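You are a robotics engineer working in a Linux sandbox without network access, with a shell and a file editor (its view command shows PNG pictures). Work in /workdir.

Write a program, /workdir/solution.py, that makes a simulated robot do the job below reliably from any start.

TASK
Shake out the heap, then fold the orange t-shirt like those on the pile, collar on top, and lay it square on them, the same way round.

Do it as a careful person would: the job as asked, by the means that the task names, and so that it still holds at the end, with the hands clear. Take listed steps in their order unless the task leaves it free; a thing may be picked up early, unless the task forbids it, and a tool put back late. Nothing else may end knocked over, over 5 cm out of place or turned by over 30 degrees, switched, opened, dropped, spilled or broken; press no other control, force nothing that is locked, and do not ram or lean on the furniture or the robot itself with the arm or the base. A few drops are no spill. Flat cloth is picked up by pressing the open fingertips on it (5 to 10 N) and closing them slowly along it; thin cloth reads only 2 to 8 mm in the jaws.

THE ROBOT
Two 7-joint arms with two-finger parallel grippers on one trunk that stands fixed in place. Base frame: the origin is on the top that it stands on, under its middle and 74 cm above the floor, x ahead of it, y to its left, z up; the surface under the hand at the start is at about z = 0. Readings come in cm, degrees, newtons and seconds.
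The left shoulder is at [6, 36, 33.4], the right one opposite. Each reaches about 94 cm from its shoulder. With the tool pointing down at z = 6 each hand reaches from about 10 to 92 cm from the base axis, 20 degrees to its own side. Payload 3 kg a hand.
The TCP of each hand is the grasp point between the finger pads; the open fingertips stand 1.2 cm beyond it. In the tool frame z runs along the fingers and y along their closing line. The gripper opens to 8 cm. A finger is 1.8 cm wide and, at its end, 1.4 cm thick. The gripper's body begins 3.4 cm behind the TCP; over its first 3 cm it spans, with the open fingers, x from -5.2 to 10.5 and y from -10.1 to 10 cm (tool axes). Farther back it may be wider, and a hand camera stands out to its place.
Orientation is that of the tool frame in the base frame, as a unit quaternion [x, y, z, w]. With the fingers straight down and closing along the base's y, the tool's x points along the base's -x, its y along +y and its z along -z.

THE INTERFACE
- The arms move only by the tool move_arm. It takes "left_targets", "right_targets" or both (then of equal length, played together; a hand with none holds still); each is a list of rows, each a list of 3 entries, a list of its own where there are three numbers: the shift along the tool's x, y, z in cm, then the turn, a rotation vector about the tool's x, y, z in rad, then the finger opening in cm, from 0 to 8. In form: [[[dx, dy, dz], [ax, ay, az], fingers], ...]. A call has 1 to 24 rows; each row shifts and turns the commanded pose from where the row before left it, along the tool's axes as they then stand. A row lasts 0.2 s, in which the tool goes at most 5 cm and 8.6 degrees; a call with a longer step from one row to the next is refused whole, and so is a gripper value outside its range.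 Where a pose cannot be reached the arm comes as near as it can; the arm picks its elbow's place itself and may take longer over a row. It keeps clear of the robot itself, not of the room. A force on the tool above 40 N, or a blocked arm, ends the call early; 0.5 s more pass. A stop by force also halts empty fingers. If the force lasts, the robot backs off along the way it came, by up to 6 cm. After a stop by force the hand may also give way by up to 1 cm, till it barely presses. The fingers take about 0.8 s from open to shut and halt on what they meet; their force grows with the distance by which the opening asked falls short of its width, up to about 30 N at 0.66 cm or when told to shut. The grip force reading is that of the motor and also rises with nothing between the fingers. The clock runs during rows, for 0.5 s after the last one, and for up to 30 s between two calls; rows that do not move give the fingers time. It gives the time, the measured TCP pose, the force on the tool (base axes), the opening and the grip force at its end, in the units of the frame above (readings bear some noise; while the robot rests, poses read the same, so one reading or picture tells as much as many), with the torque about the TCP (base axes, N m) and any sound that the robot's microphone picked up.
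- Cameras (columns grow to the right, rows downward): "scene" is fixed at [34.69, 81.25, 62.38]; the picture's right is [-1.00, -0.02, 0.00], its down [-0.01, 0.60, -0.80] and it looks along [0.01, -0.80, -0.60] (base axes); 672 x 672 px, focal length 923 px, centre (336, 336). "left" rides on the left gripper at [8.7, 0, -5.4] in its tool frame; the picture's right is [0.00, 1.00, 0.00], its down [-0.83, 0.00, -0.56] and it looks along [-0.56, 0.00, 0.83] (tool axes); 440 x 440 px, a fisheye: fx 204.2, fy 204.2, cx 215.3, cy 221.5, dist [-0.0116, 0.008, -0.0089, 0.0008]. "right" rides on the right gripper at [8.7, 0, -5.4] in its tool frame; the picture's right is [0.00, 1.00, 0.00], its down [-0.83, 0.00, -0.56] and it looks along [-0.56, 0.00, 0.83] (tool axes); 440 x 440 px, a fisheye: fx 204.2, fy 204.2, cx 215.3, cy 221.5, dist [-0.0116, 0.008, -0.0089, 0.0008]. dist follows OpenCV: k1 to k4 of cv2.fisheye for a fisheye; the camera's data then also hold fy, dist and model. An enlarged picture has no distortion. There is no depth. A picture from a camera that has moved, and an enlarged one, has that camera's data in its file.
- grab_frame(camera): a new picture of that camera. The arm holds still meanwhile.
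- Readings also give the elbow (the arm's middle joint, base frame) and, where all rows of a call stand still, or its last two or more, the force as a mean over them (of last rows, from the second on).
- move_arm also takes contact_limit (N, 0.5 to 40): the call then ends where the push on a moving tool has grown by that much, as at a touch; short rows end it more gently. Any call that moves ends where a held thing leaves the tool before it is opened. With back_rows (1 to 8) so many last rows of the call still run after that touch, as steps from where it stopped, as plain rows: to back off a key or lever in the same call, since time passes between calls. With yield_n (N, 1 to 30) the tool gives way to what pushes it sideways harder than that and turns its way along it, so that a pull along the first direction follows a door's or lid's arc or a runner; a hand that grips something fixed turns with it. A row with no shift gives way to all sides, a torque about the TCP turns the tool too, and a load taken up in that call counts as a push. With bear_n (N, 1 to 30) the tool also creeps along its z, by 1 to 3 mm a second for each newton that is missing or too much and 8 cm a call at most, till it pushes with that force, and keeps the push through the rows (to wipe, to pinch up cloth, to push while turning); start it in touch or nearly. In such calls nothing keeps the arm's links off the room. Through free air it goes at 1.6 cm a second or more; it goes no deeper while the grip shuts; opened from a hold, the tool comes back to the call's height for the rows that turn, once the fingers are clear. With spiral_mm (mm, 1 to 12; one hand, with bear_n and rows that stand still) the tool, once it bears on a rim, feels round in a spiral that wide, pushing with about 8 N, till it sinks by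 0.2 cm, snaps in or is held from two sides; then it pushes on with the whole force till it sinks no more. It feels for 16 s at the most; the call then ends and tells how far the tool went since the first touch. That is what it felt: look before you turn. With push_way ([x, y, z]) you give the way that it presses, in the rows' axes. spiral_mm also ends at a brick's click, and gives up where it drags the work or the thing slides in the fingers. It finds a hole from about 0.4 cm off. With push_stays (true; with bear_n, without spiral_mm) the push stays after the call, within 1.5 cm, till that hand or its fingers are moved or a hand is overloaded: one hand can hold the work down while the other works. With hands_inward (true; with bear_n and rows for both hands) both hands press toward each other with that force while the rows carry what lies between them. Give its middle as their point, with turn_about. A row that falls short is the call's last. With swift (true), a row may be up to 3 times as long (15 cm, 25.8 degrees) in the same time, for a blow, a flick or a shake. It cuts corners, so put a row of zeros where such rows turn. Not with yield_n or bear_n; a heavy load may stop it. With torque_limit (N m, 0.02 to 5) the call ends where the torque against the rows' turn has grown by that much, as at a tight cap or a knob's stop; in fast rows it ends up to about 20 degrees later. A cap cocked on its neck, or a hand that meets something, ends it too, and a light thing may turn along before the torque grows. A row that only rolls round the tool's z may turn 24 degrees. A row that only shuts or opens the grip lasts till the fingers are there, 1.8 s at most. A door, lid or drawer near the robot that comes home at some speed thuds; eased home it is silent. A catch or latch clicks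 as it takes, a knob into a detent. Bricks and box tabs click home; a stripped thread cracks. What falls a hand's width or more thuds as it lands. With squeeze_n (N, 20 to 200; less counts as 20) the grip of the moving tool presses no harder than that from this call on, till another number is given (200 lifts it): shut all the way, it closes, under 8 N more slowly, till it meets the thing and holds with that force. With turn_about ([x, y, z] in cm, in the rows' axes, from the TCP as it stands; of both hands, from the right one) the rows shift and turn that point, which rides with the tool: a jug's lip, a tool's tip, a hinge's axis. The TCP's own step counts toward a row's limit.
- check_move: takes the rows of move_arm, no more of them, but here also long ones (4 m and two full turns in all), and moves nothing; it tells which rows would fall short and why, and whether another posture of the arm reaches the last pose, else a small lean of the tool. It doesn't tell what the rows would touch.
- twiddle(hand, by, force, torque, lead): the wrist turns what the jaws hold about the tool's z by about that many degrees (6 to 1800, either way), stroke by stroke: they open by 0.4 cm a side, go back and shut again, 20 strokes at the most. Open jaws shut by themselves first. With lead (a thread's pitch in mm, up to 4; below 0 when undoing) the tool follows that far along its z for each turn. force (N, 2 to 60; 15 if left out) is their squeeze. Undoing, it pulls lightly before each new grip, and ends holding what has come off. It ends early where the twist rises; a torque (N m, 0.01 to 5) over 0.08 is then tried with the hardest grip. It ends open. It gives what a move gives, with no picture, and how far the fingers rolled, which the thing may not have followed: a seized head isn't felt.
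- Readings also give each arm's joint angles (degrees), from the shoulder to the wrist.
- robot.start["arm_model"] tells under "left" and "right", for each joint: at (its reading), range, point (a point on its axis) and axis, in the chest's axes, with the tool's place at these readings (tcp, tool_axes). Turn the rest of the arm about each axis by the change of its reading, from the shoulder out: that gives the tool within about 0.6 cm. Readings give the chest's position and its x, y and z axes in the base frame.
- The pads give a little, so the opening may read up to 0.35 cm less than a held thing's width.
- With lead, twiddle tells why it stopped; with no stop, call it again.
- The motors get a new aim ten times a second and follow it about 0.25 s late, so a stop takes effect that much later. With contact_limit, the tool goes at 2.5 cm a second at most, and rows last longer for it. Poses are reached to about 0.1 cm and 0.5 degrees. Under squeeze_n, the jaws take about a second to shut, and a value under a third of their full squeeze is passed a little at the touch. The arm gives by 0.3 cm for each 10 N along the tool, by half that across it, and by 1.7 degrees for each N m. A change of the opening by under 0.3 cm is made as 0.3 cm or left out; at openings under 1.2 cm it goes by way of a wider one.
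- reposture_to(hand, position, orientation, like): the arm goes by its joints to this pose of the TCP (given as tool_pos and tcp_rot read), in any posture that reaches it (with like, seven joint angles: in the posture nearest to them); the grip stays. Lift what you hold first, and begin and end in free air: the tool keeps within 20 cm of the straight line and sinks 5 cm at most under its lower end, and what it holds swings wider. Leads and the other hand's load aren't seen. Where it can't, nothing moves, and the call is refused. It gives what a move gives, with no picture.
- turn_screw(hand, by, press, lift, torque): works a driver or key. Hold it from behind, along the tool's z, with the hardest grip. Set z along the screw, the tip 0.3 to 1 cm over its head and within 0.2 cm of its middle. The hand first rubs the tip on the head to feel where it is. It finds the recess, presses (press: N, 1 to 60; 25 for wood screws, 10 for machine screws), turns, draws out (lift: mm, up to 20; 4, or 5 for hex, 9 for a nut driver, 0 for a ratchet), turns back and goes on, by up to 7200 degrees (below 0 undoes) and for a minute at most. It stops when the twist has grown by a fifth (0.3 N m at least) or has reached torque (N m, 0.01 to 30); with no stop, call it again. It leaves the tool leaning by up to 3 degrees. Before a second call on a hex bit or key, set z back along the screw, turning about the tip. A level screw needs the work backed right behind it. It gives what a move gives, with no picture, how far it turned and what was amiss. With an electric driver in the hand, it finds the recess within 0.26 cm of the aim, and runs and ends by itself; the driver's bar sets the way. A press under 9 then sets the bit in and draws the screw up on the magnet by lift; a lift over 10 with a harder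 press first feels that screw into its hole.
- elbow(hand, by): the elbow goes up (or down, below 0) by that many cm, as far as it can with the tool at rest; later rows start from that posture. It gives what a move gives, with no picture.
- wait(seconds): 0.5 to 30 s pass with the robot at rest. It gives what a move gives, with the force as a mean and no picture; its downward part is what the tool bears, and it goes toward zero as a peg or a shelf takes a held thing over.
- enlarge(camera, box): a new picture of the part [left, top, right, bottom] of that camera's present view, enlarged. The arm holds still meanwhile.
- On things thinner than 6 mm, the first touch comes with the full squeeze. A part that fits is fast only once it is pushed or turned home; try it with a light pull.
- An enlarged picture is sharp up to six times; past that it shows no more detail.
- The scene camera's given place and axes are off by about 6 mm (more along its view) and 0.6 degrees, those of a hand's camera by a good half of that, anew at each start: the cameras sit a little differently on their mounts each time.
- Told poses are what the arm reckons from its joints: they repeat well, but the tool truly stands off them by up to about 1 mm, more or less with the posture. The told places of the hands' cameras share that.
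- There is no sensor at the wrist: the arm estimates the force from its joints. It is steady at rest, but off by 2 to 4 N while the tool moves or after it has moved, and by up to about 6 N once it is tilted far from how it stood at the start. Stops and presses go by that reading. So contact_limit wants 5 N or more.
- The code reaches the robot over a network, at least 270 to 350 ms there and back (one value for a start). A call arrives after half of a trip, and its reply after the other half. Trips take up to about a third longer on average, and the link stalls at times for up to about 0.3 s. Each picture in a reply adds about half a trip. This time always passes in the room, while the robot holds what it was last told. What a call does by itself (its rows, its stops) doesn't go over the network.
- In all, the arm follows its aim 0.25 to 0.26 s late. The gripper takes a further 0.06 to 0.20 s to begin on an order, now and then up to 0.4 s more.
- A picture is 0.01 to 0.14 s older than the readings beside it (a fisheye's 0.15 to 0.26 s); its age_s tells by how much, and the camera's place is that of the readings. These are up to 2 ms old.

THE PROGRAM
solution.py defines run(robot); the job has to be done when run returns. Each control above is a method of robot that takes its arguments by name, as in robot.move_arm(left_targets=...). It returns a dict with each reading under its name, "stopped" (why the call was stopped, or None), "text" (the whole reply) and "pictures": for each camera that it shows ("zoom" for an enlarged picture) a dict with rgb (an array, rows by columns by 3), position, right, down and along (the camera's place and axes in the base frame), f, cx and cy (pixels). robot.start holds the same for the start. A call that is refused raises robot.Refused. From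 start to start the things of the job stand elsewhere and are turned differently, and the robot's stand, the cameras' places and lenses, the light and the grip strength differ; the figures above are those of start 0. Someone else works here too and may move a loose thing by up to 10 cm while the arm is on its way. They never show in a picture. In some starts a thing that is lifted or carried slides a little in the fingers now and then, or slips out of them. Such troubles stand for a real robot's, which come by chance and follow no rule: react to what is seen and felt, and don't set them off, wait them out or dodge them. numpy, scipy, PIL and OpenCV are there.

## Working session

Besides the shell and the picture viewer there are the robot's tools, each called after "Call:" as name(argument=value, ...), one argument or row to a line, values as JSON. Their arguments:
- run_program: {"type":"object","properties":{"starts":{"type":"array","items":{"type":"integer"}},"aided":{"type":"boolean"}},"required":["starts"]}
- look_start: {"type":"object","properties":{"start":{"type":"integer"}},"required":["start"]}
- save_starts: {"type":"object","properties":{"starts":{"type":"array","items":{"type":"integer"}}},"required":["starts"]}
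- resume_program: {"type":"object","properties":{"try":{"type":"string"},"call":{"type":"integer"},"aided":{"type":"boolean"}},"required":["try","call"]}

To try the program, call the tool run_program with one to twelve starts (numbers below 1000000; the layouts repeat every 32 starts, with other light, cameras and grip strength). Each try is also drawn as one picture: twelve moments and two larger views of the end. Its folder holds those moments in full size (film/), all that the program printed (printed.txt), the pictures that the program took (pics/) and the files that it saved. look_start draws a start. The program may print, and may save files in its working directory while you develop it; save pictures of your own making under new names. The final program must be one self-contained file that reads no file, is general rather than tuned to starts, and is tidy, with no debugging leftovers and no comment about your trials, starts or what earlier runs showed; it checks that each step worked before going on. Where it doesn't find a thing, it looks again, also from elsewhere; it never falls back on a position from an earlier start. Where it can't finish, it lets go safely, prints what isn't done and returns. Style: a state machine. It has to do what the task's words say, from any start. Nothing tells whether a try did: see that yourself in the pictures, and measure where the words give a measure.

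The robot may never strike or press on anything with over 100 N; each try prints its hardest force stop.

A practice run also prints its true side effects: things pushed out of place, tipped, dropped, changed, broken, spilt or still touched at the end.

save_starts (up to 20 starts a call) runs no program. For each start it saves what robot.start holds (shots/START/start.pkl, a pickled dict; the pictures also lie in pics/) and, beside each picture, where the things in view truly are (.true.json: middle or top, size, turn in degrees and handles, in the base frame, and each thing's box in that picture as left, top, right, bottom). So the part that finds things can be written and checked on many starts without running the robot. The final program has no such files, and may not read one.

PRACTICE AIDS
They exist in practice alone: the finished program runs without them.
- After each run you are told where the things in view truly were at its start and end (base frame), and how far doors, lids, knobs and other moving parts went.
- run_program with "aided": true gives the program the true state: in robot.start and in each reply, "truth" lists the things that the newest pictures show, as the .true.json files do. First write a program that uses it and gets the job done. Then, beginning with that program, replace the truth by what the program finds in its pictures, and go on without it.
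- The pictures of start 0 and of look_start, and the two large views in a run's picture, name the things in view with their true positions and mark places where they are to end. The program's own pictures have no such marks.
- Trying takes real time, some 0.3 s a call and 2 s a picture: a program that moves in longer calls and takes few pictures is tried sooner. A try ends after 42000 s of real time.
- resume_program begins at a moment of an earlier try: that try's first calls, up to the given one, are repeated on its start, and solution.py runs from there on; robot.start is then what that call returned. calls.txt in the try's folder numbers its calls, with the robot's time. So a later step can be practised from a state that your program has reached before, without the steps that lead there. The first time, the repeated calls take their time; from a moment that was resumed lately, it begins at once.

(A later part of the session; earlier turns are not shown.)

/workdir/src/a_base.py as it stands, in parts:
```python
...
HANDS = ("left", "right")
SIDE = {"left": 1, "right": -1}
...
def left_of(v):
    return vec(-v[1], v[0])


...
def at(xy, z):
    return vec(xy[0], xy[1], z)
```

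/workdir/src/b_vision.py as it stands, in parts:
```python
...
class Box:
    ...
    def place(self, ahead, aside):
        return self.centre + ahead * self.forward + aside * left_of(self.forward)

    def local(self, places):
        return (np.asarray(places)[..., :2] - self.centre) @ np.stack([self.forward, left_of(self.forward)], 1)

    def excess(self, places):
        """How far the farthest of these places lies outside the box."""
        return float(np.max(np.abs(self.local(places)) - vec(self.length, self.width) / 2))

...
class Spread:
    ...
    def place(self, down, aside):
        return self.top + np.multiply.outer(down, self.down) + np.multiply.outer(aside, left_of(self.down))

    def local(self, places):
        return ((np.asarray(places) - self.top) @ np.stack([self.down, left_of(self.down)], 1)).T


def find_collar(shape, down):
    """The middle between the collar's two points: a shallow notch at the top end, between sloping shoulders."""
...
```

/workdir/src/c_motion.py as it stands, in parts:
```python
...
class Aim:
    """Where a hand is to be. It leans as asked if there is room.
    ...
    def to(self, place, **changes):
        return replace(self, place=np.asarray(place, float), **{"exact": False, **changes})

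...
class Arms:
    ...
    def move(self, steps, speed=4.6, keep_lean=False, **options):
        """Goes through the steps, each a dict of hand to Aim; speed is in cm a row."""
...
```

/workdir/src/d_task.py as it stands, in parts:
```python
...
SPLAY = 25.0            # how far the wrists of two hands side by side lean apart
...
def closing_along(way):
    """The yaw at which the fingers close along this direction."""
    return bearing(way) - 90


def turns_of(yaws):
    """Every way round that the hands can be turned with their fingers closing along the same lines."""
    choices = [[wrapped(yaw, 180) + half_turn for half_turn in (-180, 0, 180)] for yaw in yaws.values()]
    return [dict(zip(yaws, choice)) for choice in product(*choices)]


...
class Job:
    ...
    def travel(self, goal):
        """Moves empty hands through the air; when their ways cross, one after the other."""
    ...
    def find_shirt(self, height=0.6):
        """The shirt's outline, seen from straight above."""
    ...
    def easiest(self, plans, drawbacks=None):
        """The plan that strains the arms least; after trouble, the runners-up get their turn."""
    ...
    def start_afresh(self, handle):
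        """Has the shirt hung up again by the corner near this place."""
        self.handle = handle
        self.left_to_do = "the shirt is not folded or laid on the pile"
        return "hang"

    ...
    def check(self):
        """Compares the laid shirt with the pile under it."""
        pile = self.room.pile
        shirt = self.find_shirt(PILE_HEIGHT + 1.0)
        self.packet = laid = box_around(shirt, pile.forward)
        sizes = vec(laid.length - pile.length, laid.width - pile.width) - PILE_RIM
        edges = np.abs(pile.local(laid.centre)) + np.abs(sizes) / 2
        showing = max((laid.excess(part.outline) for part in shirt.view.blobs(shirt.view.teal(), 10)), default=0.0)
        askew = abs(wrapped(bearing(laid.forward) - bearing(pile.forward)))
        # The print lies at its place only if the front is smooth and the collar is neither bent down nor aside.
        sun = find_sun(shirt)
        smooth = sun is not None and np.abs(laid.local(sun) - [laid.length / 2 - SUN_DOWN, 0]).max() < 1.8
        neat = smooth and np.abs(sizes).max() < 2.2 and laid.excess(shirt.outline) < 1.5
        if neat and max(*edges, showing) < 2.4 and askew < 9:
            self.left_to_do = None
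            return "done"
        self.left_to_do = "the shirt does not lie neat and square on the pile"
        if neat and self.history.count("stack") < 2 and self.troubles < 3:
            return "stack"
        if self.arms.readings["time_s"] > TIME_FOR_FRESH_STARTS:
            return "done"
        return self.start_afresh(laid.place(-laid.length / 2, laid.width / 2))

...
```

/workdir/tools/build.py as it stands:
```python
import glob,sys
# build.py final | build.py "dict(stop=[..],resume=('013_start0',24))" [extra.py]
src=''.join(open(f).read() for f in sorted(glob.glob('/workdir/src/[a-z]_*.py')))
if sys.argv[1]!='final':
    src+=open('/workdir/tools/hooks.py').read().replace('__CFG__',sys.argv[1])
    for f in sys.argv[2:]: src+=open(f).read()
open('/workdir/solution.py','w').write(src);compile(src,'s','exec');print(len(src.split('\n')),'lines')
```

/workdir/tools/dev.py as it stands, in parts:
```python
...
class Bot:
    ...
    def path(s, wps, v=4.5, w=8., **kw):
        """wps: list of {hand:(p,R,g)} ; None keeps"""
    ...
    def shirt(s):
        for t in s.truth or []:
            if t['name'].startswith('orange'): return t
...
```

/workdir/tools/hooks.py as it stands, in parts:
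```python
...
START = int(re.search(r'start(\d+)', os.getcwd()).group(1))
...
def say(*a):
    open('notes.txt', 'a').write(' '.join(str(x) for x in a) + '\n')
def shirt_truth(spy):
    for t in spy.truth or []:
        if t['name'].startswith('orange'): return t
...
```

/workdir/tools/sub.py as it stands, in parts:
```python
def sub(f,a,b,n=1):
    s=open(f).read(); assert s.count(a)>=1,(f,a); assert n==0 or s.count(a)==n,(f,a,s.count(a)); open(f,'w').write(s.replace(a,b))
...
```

View /workdir/viz/a.png

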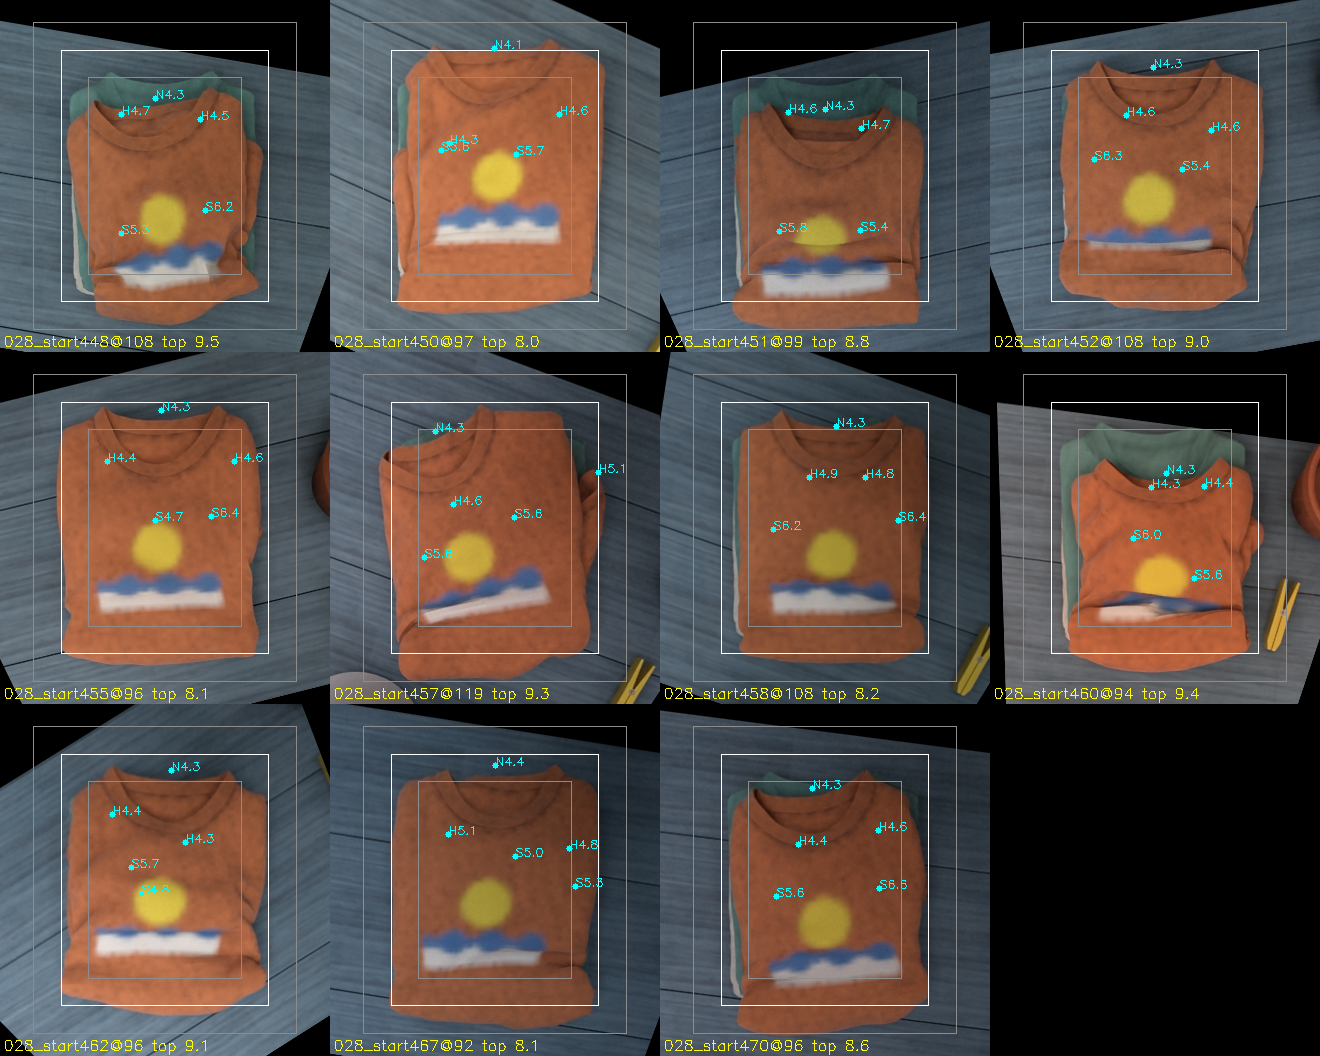

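```bash
cd /workdir; for s in 455 477 450; do grep "^==" runs/028_start$s/notes.txt | awk '{printf "%s:%s/%s ", $2,$6,$8} END {print ""}'; done; cat tools/sub.py; ls runs/028_start455; cat runs/028_start455/printed.txt | tail -30 | cut -c1-400
```

```text
survey:0/0 inspect:4.5/21 hang:9.4/36 inspect:35.7/847 shake_open:40.1/866 inspect:71.8/1734 spread_out:76.1/1750 inspect_sides:104.7/2219 fold_side:110.9/2239 inspect_sides:148.3/2770 fold_side:157.7/2796 inspect_sides:174.1/3105 fold_hem:177.2/3119 inspect_packet:207.0/3783 stack:214.8/3807 check:242.7/4461 
survey:0/0 inspect:7.0/30 hang:11.3/44 inspect:40.8/803 shake_open:44.1/822 inspect:76.0/1780 spread_out:82.7/1806 inspect_sides:116.0/2348 spread_out:120.5/2364 inspect_sides:153.8/2862 fold_side:160.3/2994 inspect_sides:185.0/3448 fold_side:189.1/3463 inspect_sides:207.3/3740 fold_side:211.3/3756 inspect_sides:229.0/3987 fold_side:231.7/4000 inspect_sides:253.6/4400 draw_in:256.9/4414 recover:269.6/4493 inspect_sides:275.0/4550 draw_in:278.0/4562 recover:291.3/4628 inspect_sides:296.6/4682 draw_in:299.5/4693 inspect_sides:318.4/4872 fold_hem:321.5/4884 recover:334.2/4975 inspect_sides:344.8/5113 fold_hem:349.4/5125 recover:362.4/5216 inspect_sides:367.6/5279 fold_hem:372.2/5292 recover:383.9/5377 
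survey:0/0 inspect:5.7/25 hang:10.8/40 inspect:43.5/948 shake_open:46.5/962 inspect:75.6/1860 spread_out:82.1/1887 inspect_sides:110.5/2357 fold_side:114.5/2372 inspect_sides:136.8/2660 fold_side:139.8/2673 inspect_sides:165.9/3291 fold_hem:168.9/3312 inspect_packet:188.8/3689 stack:199.0/3736 check:231.5/4503 hang:237.4/4522 
def sub(f,a,b,n=1):
    s=open(f).read(); assert s.count(a)>=1,(f,a); assert n==0 or s.count(a)==n,(f,a,s.count(a)); open(f,'w').write(s.replace(a,b))
def between(f,a,b,new):
    s=open(f).read(); i=s.index(a); j=s.index(b,i); open(f,'w').write(s[:i]+new+s[j:])
A,B,C,D=['/workdir/src/'+n+'.py' for n in ('a_base','b_vision','c_motion','d_task')]
calls.txt
film
film.png
log.txt
notes.txt
pics
pics.pkl
printed.txt
solution.py
state0.pkl
state17.pkl
state21.pkl
state30.pkl
state33.pkl
state43.pkl
state48.pkl
state5.pkl
state57.pkl
state62.pkl
state69.pkl
state72.pkl
state79.pkl
state8.pkl
state84.pkl
state92.pkl
The shirt lies folded on the pile.
survey@0 inspect@5 hang@8 inspect@17 shake_open@21 inspect@30 spread_out@33 inspect_sides@43 fold_side@48 inspect_sides@57 fold_side@62 inspect_sides@69 fold_hem@72 inspect_packet@79 stack@84 check@92 t 250.1 real 4486
```

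```bash
cd /workdir; cp -r src src_v8; python3 - <<'E'
import sys; sys.path.insert(0,'/workdir/tools')
from sub import *
sub(D,'''        neat = smooth and np.abs(sizes).max() < 2.2 and laid.excess(shirt.outline) < 1.5
''','''        collar = find_collar(shirt, -laid.forward)
        centred = collar is None or abs(laid.local(collar)[1]) < 2.3
        neat = smooth and centred and np.abs(sizes).max() < 2.2 and laid.excess(shirt.outline) < 1.5
''')
E
cat > tools/x_var.py <<'E'
HEM_COMB, HEM_Z, FLICK = {491:(4.5,4.0,0),509:(0,4.8,0),498:(4.5,4.8,0),510:(0,4.0,0),492:(4.5,4.0,12),483:(0,4.8,0),497:(4.5,4.8,12),502:(0,4.0,0),
    480:(4.5,4.0,0),484:(0,4.8,12),490:(4.5,4.8,0),496:(4.5,4.0,0)}.get(START,(4.5,4.0,0))
say('variant', HEM_COMB, HEM_Z, FLICK)
def setup(job, spy):
    inner = job.check; done = []
    def check():
        nxt = inner()
        say('   VERDICT', nxt, job.left_to_do)
        if nxt == 'done' and not done:
            done.append(1); laid, arms = job.packet, job.arms
            spy.tag = 'pat'
            try:
                plan = job.easiest([[{h: Aim(at(laid.place(-laid.length / 2 + 2.8, SIDE[h] * 6.8), z), yaws[h], 2.0, tuple(SPLAY * SIDE[h] * left_of(laid.forward))) for h in HANDS} for z in (11, 8.2)]
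                                    for yaws in turns_of(dict.fromkeys(HANDS, closing_along(laid.forward)))])
                job.travel(plan[0]); arms.move(plan)
                arms.move([{**{h: arms.aims[h].to(arms.place(h)) for h in HANDS}, 'rows': 9}], keep_lean=True, bear_n=7.0)
                arms.move([{h: arms.aims[h].to(arms.place(h) + [0, 0, 8]) for h in HANDS}], keep_lean=True)
            except Trouble as e: say('   pat trouble', e)
            job.find_shirt(5.2); say('   after pat top', (shirt_truth(spy) or {}).get('top_z'))
            pickle.dump(spy.pics, open('pics.pkl', 'wb'))
            return job.start_afresh(laid.place(-laid.length / 2, laid.width / 2))
        return nxt
    job.check = check
E
python3 tools/build.py "dict(stop=[],limit={'hang':3,'recover':6,'shake_open':5,'stack':3,'fold_side':8},real=6400)" tools/x_var.py
```

```text
1477 lines
```

Call:
run_program(
  starts=[480,483,484,490,491,492,496,497,498,502,509,510],
  aided=true,
)

```text
start 480: the program ran to its end; ended at 344 s after 129 calls; force stops 0; side effects: none; picture: runs/029_start480/film.png
truly, at the start (base frame, cm): orange t-shirt middle [42.1, 31.9, 3.2], its own corners (two of the hem, then the upper outer ends) [[34.2, 28.2, 0.2], [40.9, 31.9, 0.1], [49.0, 23.4, 0.1], [34.6, 37.6, 0.1]], the middle of its top edge [51.4, 31.3, 0.2], 21% lying open
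truly, at the end (base frame, cm): orange t-shirt middle [38.8, 5.4, 1.6], its own corners (two of the hem, then the upper outer ends) [[32.5, 22.1, 0.2], [35.1, 16.9, 0.5], [40.3, -12.4, 0.9], [46.1, 13.1, 0.4]], the middle of its top edge [44.6, -8.4, 0.2], 32% lying open; folded teal t-shirt middle [34.3, -35.7, 3.1], turned -80.0 degrees; folded white t-shirt middle [34.2, -34.7, 1.0], turned -82.0 degrees; flowerpot middle [43.0, -64.5, 4.5], turned -180.0 degrees; yellow peg middle [30.5, -60.5, 0.8], turned -10.0 degrees; pink peg middle [31.0, -67.5, 0.8], turned 10.0 degrees
survey@0 inspect@6 hang@9 inspect@18 shake_open@21 inspect@30 spread_out@34 inspect_sides@44 fold_side@47 inspect_sides@55 fold_side@58 inspect_sides@65 fold_hem@69 inspect_packet@76 stack@81 check@89 hang@99 inspect@112 hang@119 inspect@129 t 343.7 real 6549

start 483: the program ran to its end; ended at 395 s after 148 calls; force stops 0; side effects: none; picture: runs/029_start483/film.png
truly, at the start (base frame, cm): orange t-shirt middle [50.8, 26.2, 3.2], its own corners (two of the hem, then the upper outer ends) [[42.8, 22.7, 0.2], [49.6, 26.2, 0.1], [57.5, 17.4, 0.1], [43.6, 32.1, 0.1]], the middle of its top edge [60.1, 25.3, 0.2], 21% lying open
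truly, at the end (base frame, cm): orange t-shirt middle [36.0, 1.4, 1.3], its own corners (two of the hem, then the upper outer ends) [[32.8, -17.5, 0.2], [36.6, -14.1, 0.8], [56.2, 3.1, 0.9], [28.4, 14.7, 1.2]], the middle of its top edge [36.6, 19.0, 0.2], 58% lying open; folded teal t-shirt middle [52.4, -36.4, 3.1], turned -103.0 degrees; folded white t-shirt middle [52.3, -36.3, 1.0], turned -105.0 degrees
survey@0 inspect@6 hang@9 inspect@18 shake_open@21 inspect@30 spread_out@34 inspect_sides@45 fold_side@49 inspect_sides@58 fold_side@62 inspect_sides@69 fold_hem@72 inspect_packet@80 stack@85 check@93 hang@106 inspect@116 hang@123 inspect@134 shake_open@139 inspect@148 t 395.1 real 6879

start 484: the program ran to its end; ended at 265 s after 108 calls; force stops 0; side effects: none; picture: runs/029_start484/film.png
truly, at the start (base frame, cm): orange t-shirt middle [48.4, 32.6, 3.2], its own corners (two of the hem, then the upper outer ends) [[39.8, 30.9, 0.2], [47.2, 32.9, 0.1], [53.1, 22.6, 0.1], [42.5, 39.8, 0.1]], the middle of its top edge [57.3, 29.8, 0.2], 20% lying open
truly, at the end (base frame, cm): orange t-shirt middle [38.5, -5.8, 2.0], its own corners (two of the hem, then the upper outer ends) [[43.4, -0.6, 1.3], [35.7, 10.0, 0.2], [36.4, 6.9, 0.1], [45.0, -3.5, 0.1]], the middle of its top edge [37.4, -2.7, 0.2], 23% lying open; folded teal t-shirt middle [42.1, -37.2, 3.1], turned -100.0 degrees; folded white t-shirt middle [41.9, -37.3, 1.0], turned -103.0 degrees; yellow peg middle [35.5, -55.5, 0.8], turned -10.0 degrees; flowerpot middle [48.0, -59.5, 4.5], turned 180.0 degrees
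hang: a pinch caught too little cloth
survey@0 inspect@6 hang@10 inspect@19 shake_open@23 inspect@32 spread_out@35 inspect_sides@46 fold_side@49 inspect_sides@57 fold_side@60 inspect_sides@67 fold_hem@70 inspect_packet@77 hang@82 inspect@92 hang@97 recover@102 inspect@105 hang@108 t 264.0 real 4827

start 490: the program ran to its end; ended at 362 s after 140 calls; force stops 0; side effects: none; picture: runs/029_start490/film.png
truly, at the start (base frame, cm): orange t-shirt middle [31.1, 38.5, 3.2], its own corners (two of the hem, then the upper outer ends) [[22.8, 35.8, 0.2], [29.9, 38.7, 0.1], [36.9, 29.2, 0.1], [24.5, 45.1, 0.1]], the middle of its top edge [40.3, 36.8, 0.2], 20% lying open
truly, at the end (base frame, cm): orange t-shirt middle [38.3, 6.6, 1.5], its own corners (two of the hem, then the upper outer ends) [[40.3, 3.0, 0.1], [45.0, 18.2, 0.2], [35.7, 17.3, 0.1], [38.7, -18.7, 0.1]], the middle of its top edge [37.7, 5.4, 2.6], 38% lying open; folded teal t-shirt middle [33.1, -36.6, 3.1], turned -71.0 degrees; folded white t-shirt middle [32.9, -36.0, 1.0], turned -74.0 degrees; yellow peg middle [25.5, -55.5, 0.8], turned -10.0 degrees; flowerpot middle [38.0, -59.5, 4.5], turned -180.0 degrees
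survey@0 inspect@6 hang@9 inspect@19 shake_open@23 inspect@32 spread_out@36 inspect_sides@46 fold_side@50 inspect_sides@59 fold_side@62 inspect_sides@69 draw_in@72 inspect_sides@79 fold_hem@82 inspect_packet@89 stack@94 check@102 hang@115 inspect@126 hang@129 inspect@140 t 362.2 real 6852

start 491: the program ran to its end; ended at 336 s after 129 calls; force stops 1, the hardest at 65 N; side effects: none; picture: runs/029_start491/film.png
truly, at the start (base frame, cm): orange t-shirt middle [30.1, 30.4, 3.2], its own corners (two of the hem, then the upper outer ends) [[21.6, 32.3, 0.2], [29.1, 31.1, 0.1], [30.3, 19.4, 0.1], [27.7, 39.4, 0.1]], the middle of its top edge [37.1, 24.3, 0.2], 21% lying open
truly, at the end (base frame, cm): orange t-shirt middle [24.0, 0.5, 0.5], its own corners (two of the hem, then the upper outer ends) [[46.5, 15.5, 1.0], [46.5, -13.9, 0.8], [12.0, -15.2, 0.1], [15.2, 17.3, 1.1]], the middle of its top edge [4.8, 0.0, 0.2], 90% lying open; folded teal t-shirt middle [28.6, -42.2, 3.1], turned -117.0 degrees; folded white t-shirt middle [28.5, -41.3, 1.0], turned -120.0 degrees
spread_out: a hand did not get to its place
shake_open: stopped in row 1 (right hand): the force on the tool passed its limit at 65 N (the readings are from after the stop); the commanded pose is now the measured one
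survey@0 inspect@6 hang@9 inspect@19 shake_open@23 inspect@32 spread_out@36 inspect_sides@46 spread_out@50 recover@59 inspect_sides@64 hang@69 inspect@79 shake_open@82 recover@87 inspect@91 shake_open@94 inspect@103 shake_open@106 inspect@116 spread_out@119 inspect_sides@129 t 336.0 real 6453

start 492: the program ran to its end; ended at 353 s after 137 calls; force stops 0; side effects: none; picture: runs/029_start492/film.png
truly, at the start (base frame, cm): orange t-shirt middle [48.2, 23.1, 3.2], its own corners (two of the hem, then the upper outer ends) [[39.7, 25.1, 0.2], [47.2, 23.8, 0.1], [48.4, 12.1, 0.1], [45.9, 32.1, 0.1]], the middle of its top edge [55.2, 16.9, 0.2], 21% lying open
truly, at the end (base frame, cm): orange t-shirt middle [38.3, 6.6, 1.9], its own corners (two of the hem, then the upper outer ends) [[38.4, 26.9, 0.2], [30.8, 13.7, 2.8], [36.4, -18.5, 0.5], [41.0, 18.1, 0.1]], the middle of its top edge [33.5, 0.1, 0.6], 34% lying open; folded teal t-shirt middle [46.9, -46.6, 3.1], turned -83.0 degrees; folded white t-shirt middle [47.0, -45.8, 1.0], turned -86.0 degrees; yellow peg middle [40.5, -60.5, 0.8], turned -10.0 degrees; flowerpot middle [53.0, -64.5, 4.5], turned 180.0 degrees; pink peg middle [41.0, -67.5, 0.8], turned 10.0 degrees
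survey@0 inspect@6 hang@10 inspect@20 shake_open@25 inspect@34 shake_open@37 inspect@46 spread_out@49 inspect_sides@60 fold_side@64 inspect_sides@72 fold_side@75 inspect_sides@82 fold_hem@85 inspect_packet@93 stack@98 check@106 hang@109 inspect@120 hang@127 inspect@137 t 353.2 real 6941

start 496: the program ran to its end; ended at 349 s after 129 calls; force stops 0; side effects: none; picture: runs/029_start496/film.png
truly, at the start (base frame, cm): orange t-shirt middle [40.3, 46.8, 3.2], its own corners (two of the hem, then the upper outer ends) [[31.6, 46.8, 0.2], [39.2, 47.3, 0.1], [43.0, 36.2, 0.1], [36.0, 55.1, 0.1]], the middle of its top edge [48.5, 42.4, 0.2], 21% lying open; folded teal t-shirt middle [49.1, -26.1, 3.1], turned -105.0 degrees; folded white t-shirt middle [48.9, -25.8, 1.0], turned -108.0 degrees
truly, at the end (base frame, cm): orange t-shirt middle [39.9, 5.1, 1.9], its own corners (two of the hem, then the upper outer ends) [[33.3, 11.0, 0.3], [45.0, 13.9, 0.2], [39.7, 19.9, 0.1], [38.2, 1.2, 0.9]], the middle of its top edge [36.3, 8.7, 2.0], 29% lying open; folded teal t-shirt middle [49.1, -26.2, 3.1], turned -105.0 degrees; folded white t-shirt middle [48.9, -25.8, 1.0], turned -108.0 degrees; flowerpot middle [48.0, -49.5, 4.5], turned -180.0 degrees; pink peg middle [36.0, -52.5, 0.8], turned 10.0 degrees; yellow peg middle [35.5, -45.5, 0.8], turned -10.0 degrees
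survey@0 inspect@6 hang@10 inspect@19 shake_open@23 inspect@32 shake_open@35 inspect@44 spread_out@47 inspect_sides@58 fold_side@63 inspect_sides@70 fold_side@74 inspect_sides@81 fold_hem@84 inspect_packet@91 stack@96 check@106 hang@119 inspect@129 t 348.9 real 6782

start 497: the program ran to its end; ended at 385 s after 152 calls; force stops 0; side effects: none; picture: runs/029_start497/film.png
truly, at the start (base frame, cm): orange t-shirt middle [37.1, 32.5, 3.2], its own corners (two of the hem, then the upper outer ends) [[29.8, 27.8, 0.2], [35.9, 32.3, 0.1], [45.1, 24.9, 0.1], [29.0, 37.1, 0.1]], the middle of its top edge [46.4, 33.1, 0.2], 21% lying open
truly, at the end (base frame, cm): orange t-shirt middle [37.3, 6.9, 1.5], its own corners (two of the hem, then the upper outer ends) [[32.5, 0.4, 0.1], [36.4, -19.5, 0.2], [41.4, 5.6, 0.5], [37.1, 26.7, 1.0]], the middle of its top edge [39.2, 19.3, 0.5], 40% lying open; folded teal t-shirt middle [36.6, -43.4, 3.1], turned -119.0 degrees; folded white t-shirt middle [36.4, -42.6, 1.0], turned -122.0 degrees; yellow peg middle [30.5, -60.5, 0.8], turned -10.0 degrees
survey@0 inspect@7 hang@11 inspect@21 shake_open@25 inspect@34 spread_out@37 inspect_sides@48 fold_side@53 inspect_sides@62 fold_side@67 inspect_sides@77 fold_hem@81 inspect_packet@88 stack@94 check@103 hang@121 inspect@132 hang@140 inspect@152 t 384.4 real 6783

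start 498: the program ran to its end; ended at 393 s after 155 calls; force stops 0; side effects: pressed on wally- with the arm or base; picture: runs/029_start498/film.png
truly, at the start (base frame, cm): orange t-shirt middle [35.4, 44.5, 3.2], its own corners (two of the hem, then the upper outer ends) [[26.7, 45.1, 0.2], [34.4, 45.1, 0.1], [37.4, 33.7, 0.1], [31.6, 53.0, 0.1]], the middle of its top edge [43.3, 39.5, 0.2], 21% lying open
truly, at the end (base frame, cm): orange t-shirt middle [29.9, -30.6, 5.3], its own corners (two of the hem, then the upper outer ends) [[39.5, -24.7, 4.6], [40.4, -32.8, 5.0], [29.4, -31.0, 5.1], [29.4, -23.8, 5.0]], the middle of its top edge [41.0, -28.0, 4.7], 26% lying open; folded teal t-shirt middle [34.5, -32.7, 3.1], turned -76.0 degrees; folded white t-shirt middle [34.3, -31.7, 1.0], turned -79.0 degrees; flowerpot middle [33.0, -54.5, 4.5], turned 180.0 degrees; yellow peg middle [20.5, -50.5, 0.8], turned -10.0 degrees
inspect_sides: stopped in row 12 (right hand): the arm was blocked (forearm on something outside); the commanded pose is now the measured one
draw_in: a pinch caught too little cloth
draw_in: stopped in row 7 (right hand): the arm was blocked; the commanded pose is now the measured one
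hang: a pinch caught too little cloth
The shirt lies folded on the pile.
survey@0 inspect@5 hang@8 inspect@18 shake_open@21 inspect@30 spread_out@33 inspect_sides@43 fold_side@48 inspect_sides@56 fold_side@59 inspect_sides@66 recover@69 inspect_sides@69 draw_in@74 recover@78 inspect_sides@81 draw_in@84 recover@88 inspect_sides@91 draw_in@98 inspect_sides@106 fold_hem@112 inspect_packet@119 stack@124 check@132 hang@142 recover@148 check@151 t 391.5 real 6185

start 502: the program ran to its end; ended at 310 s after 120 calls; force stops 0; side effects: none; picture: runs/029_start502/film.png
truly, at the start (base frame, cm): orange t-shirt middle [47.1, 34.4, 3.2], its own corners (two of the hem, then the upper outer ends) [[39.9, 29.4, 0.2], [45.9, 34.2, 0.1], [55.3, 27.1, 0.1], [38.8, 38.7, 0.1]], the middle of its top edge [56.3, 35.3, 0.2], 21% lying open
truly, at the end (base frame, cm): orange t-shirt middle [39.4, -6.8, 2.1], its own corners (two of the hem, then the upper outer ends) [[35.1, -4.6, 0.1], [46.3, -0.3, 0.2], [38.7, 8.7, 0.8], [36.7, -9.5, 1.8]], the middle of its top edge [35.3, -2.2, 0.7], 25% lying open; folded white t-shirt middle [55.2, -38.6, 1.0], turned -85.0 degrees; folded teal t-shirt middle [55.2, -39.3, 3.1], turned -83.0 degrees; yellow peg middle [40.5, -60.5, 0.8], turned -10.0 degrees
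survey@0 inspect@6 hang@9 inspect@19 shake_open@22 inspect@31 shake_open@34 inspect@43 spread_out@46 inspect_sides@56 fold_side@61 inspect_sides@71 fold_side@74 inspect_sides@81 fold_hem@84 inspect_packet@91 stack@97 check@106 hang@109 inspect@120 t 309.5 real 6411

start 509: the program ran to its end; ended at 408 s after 157 calls; force stops 0; side effects: none; picture: runs/029_start509/film.png
truly, at the start (base frame, cm): orange t-shirt middle [28.1, 33.0, 3.2], its own corners (two of the hem, then the upper outer ends) [[19.4, 32.9, 0.2], [27.0, 33.5, 0.1], [30.9, 22.4, 0.1], [23.7, 41.3, 0.1]], the middle of its top edge [36.4, 28.7, 0.2], 21% lying open
truly, at the end (base frame, cm): orange t-shirt middle [30.9, -42.1, 5.6], its own corners (two of the hem, then the upper outer ends) [[44.4, -37.5, 5.3], [40.9, -49.2, 5.2], [28.8, -48.1, 5.0], [31.9, -35.4, 5.1]], the middle of its top edge [40.8, -43.8, 5.5], 26% lying open; folded teal t-shirt middle [33.2, -42.5, 3.1], turned -99.0 degrees; folded white t-shirt middle [33.0, -42.7, 1.0], turned -102.0 degrees; flowerpot middle [28.0, -64.5, 4.5], turned 180.0 degrees; yellow peg middle [15.5, -60.5, 0.8], turned -10.0 degrees; pink peg middle [16.0, -67.5, 0.8], turned 10.0 degrees
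survey@0 inspect@6 hang@9 inspect@19 shake_open@22 inspect@31 spread_out@35 inspect_sides@45 spread_out@49 inspect_sides@60 spread_out@66 inspect_sides@79 fold_side@84 inspect_sides@96 fold_side@102 inspect_sides@111 fold_side@114 inspect_sides@121 draw_in@124 inspect_sides@131 fold_hem@135 inspect_packet@143 stack@148 check@157 t 407.5 real 6894

start 510: the program ran to its end; ended at 404 s after 150 calls; force stops 0; side effects: none; picture: runs/029_start510/film.png
truly, at the start (base frame, cm): orange t-shirt middle [35.7, 43.6, 3.2], its own corners (two of the hem, then the upper outer ends) [[27.0, 42.3, 0.2], [34.5, 43.9, 0.1], [39.8, 33.4, 0.1], [30.2, 51.2, 0.1]], the middle of its top edge [44.4, 40.3, 0.2], 20% lying open
truly, at the end (base frame, cm): orange t-shirt middle [37.4, 8.2, 2.0], its own corners (two of the hem, then the upper outer ends) [[36.8, 5.2, 0.2], [41.5, 15.2, 0.2], [34.7, 20.6, 0.1], [38.4, 0.8, 0.1]], the middle of its top edge [34.5, 14.5, 2.8], 27% lying open; folded teal t-shirt middle [30.2, -25.6, 3.1], turned -113.0 degrees; folded white t-shirt middle [30.0, -24.7, 1.0], turned -115.0 degrees; flowerpot middle [33.0, -54.5, 4.5], turned 180.0 degrees; pink peg middle [21.0, -57.5, 0.8], turned 10.0 degrees; yellow peg middle [20.5, -50.5, 0.8], turned -10.0 degrees
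spread_out: a hand did not get to its place
survey@0 inspect@6 hang@10 inspect@19 shake_open@23 inspect@32 spread_out@35 recover@44 inspect@48 spread_out@52 inspect_sides@63 fold_side@67 inspect_sides@75 fold_side@79 inspect_sides@88 fold_side@92 inspect_sides@99 draw_in@102 inspect_sides@109 fold_hem@112 inspect_packet@120 stack@125 check@134 hang@138 inspect@150 t 404.0 real 7062
```

```bash
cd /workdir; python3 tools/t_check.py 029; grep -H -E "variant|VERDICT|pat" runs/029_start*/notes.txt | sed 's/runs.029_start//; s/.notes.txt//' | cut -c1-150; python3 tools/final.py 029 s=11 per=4
```

```text
tart480 92 LW 22.3 17.4 sizes [ 0.2 -0.8] off [0.3 1.3] edges [0.4 1.7] teal 0.0 excess 0.4 turn -1.8 sun [1.5 1.1] collar 0.9 top 8.2
tart483 96 LW 20.9 17.0 sizes [-1.  -0.8] off [ 0.1 -0.3] edges [0.6 0.7] teal 0.0 excess 0.6 turn 0.2 sun [0.8 0.3] collar 0.1 top 8.3
tart490 106 LW 21.8 18.1 sizes [0.  0.2] off [-0.   0.4] edges [0.  0.5] teal 0.0 excess 0.9 turn 2.4 sun [0.6 0.4] collar -0.5 top 8.1
tart492 109 LW 23.0 18.9 sizes [0.5 0.5] off [ 0.1 -0.7] edges [0.4 0.9] teal 0.0 excess 2.8 turn 3.3 sun [0.  1.1] collar 0.7 top 7.8
tart496 109 LW 21.7 17.1 sizes [-0.3 -0.9] off [-1.2  0.3] edges [1.4 0.7] teal 0.5 excess 0.7 turn -2.2 sun [-0.9  0.9] collar -0.7 top 8.2
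tart497 107 LW 20.7 17.6 sizes [-0.9 -0. ] off [-0.2  0.3] edges [0.7 0.3] teal 0.0 excess 1.1 turn -2.8 sun [-0.1  0.8] collar -1.0 top 8.1
tart498 135 LW 21.2 18.0 sizes [-0.7 -0.1] off [-1.   0.9] edges [1.3 0.9] teal 0.0 excess 0.8 turn -5.2 sun [0.1 1. ] collar 0.5 top 8.1
tart498 155 LW 21.4 17.6 sizes [-0.6 -0.4] off [-1.3  0.8] edges [1.6 1. ] teal 2.2 excess 0.2 turn -0.0 sun [-0.1  1.8] collar 0.6 top 7.5
tart502 109 LW 22.6 18.6 sizes [0.6 0.5] off [0.3 0.3] edges [0.7 0.5] teal 0.0 excess 0.7 turn -0.5 sun [-0.7  1.6] collar 2.8 top 7.6
tart510 138 LW 21.2 19.9 sizes [-1.2  1.5] off [-0.2 -1.3] edges [0.8 2.1] teal 0.0 excess 1.6 turn -6.6 sun [ 0.6 -2. ] collar -1.9 top 8.7
480:variant 4.5 4.0 0
480:   VERDICT done None
480:   after pat top 8.1
483:variant 0 4.8 0
483:   VERDICT done None
483:   after pat top 8.3
484:variant 0 4.8 12
490:variant 4.5 4.8 0
490:   VERDICT done None
490:   after pat top 7.8
491:variant 4.5 4.0 0
492:variant 4.5 4.0 12
492:   VERDICT hang the shirt is not folded or laid on the pile
496:variant 4.5 4.0 0
496:   VERDICT done None
496:   after pat top 8.0
497:variant 4.5 4.8 12
497:   VERDICT done None
497:   after pat top 8.0
498:variant 4.5 4.8 0
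498:   VERDICT done None
498:   after pat top 7.7
498:   VERDICT done None
502:variant 0 4.0 0
502:   VERDICT hang the shirt is not folded or laid on the pile
509:variant 0 4.8 0
510:variant 0 4.0 0
510:   VERDICT hang the shirt is not folded or laid on the pile
(1056, 1320, 3)
```

View /workdir/viz/a.png

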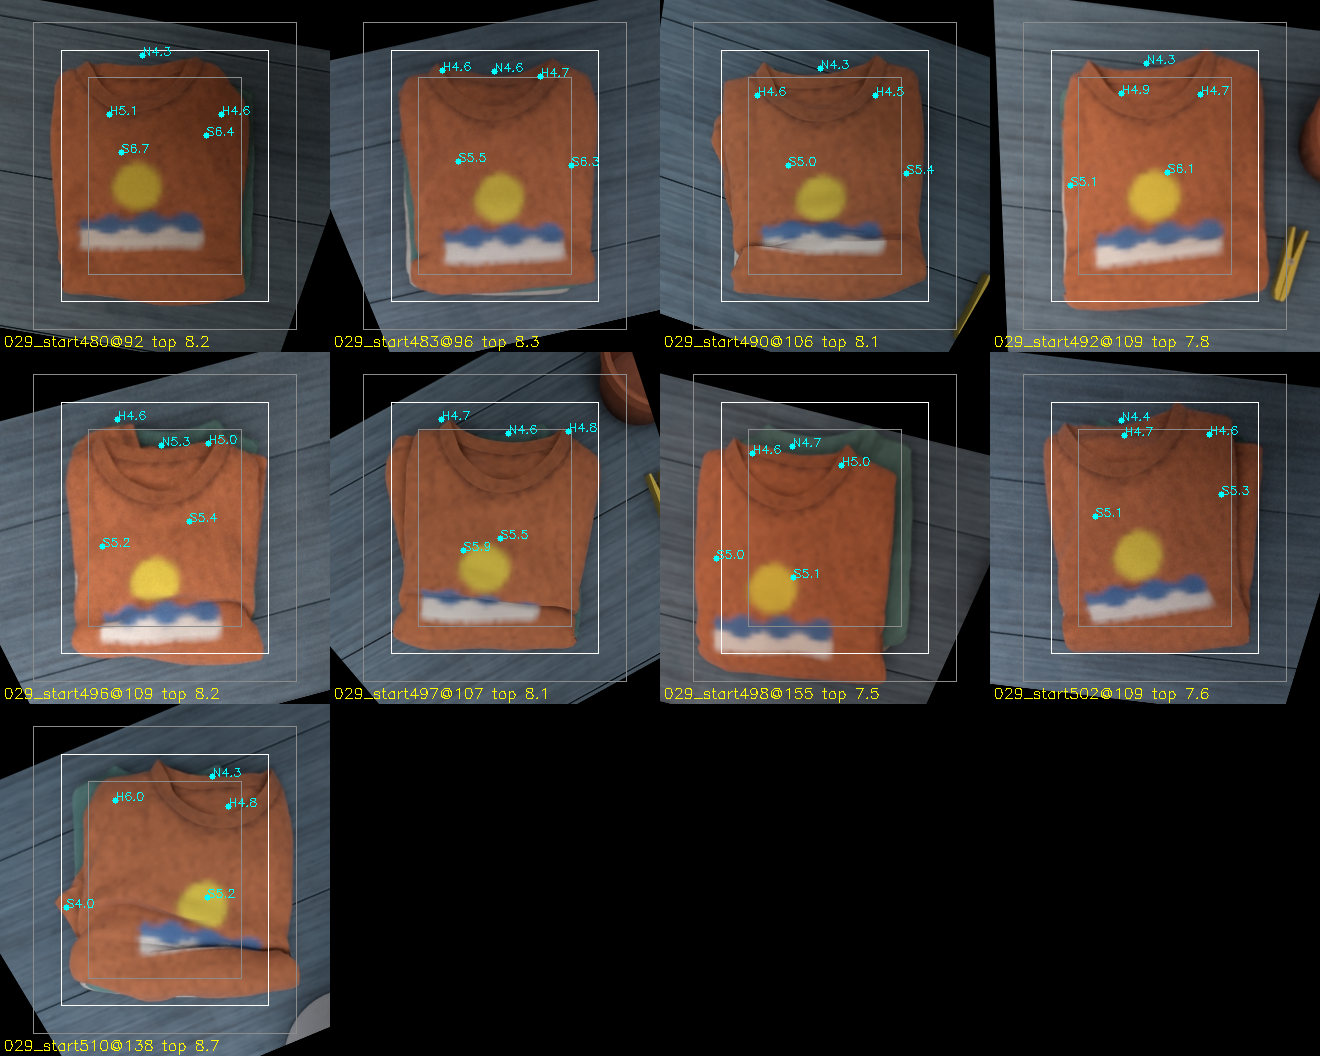

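```bash
cd /workdir; python3 tools/rows.py 029 480 483 484 492 497 502 s=6 box=4,68,-27,29 tags=inspect_sides,inspect_packet per=5 grid=0
```

```text
(2304, 1344, 3)
```

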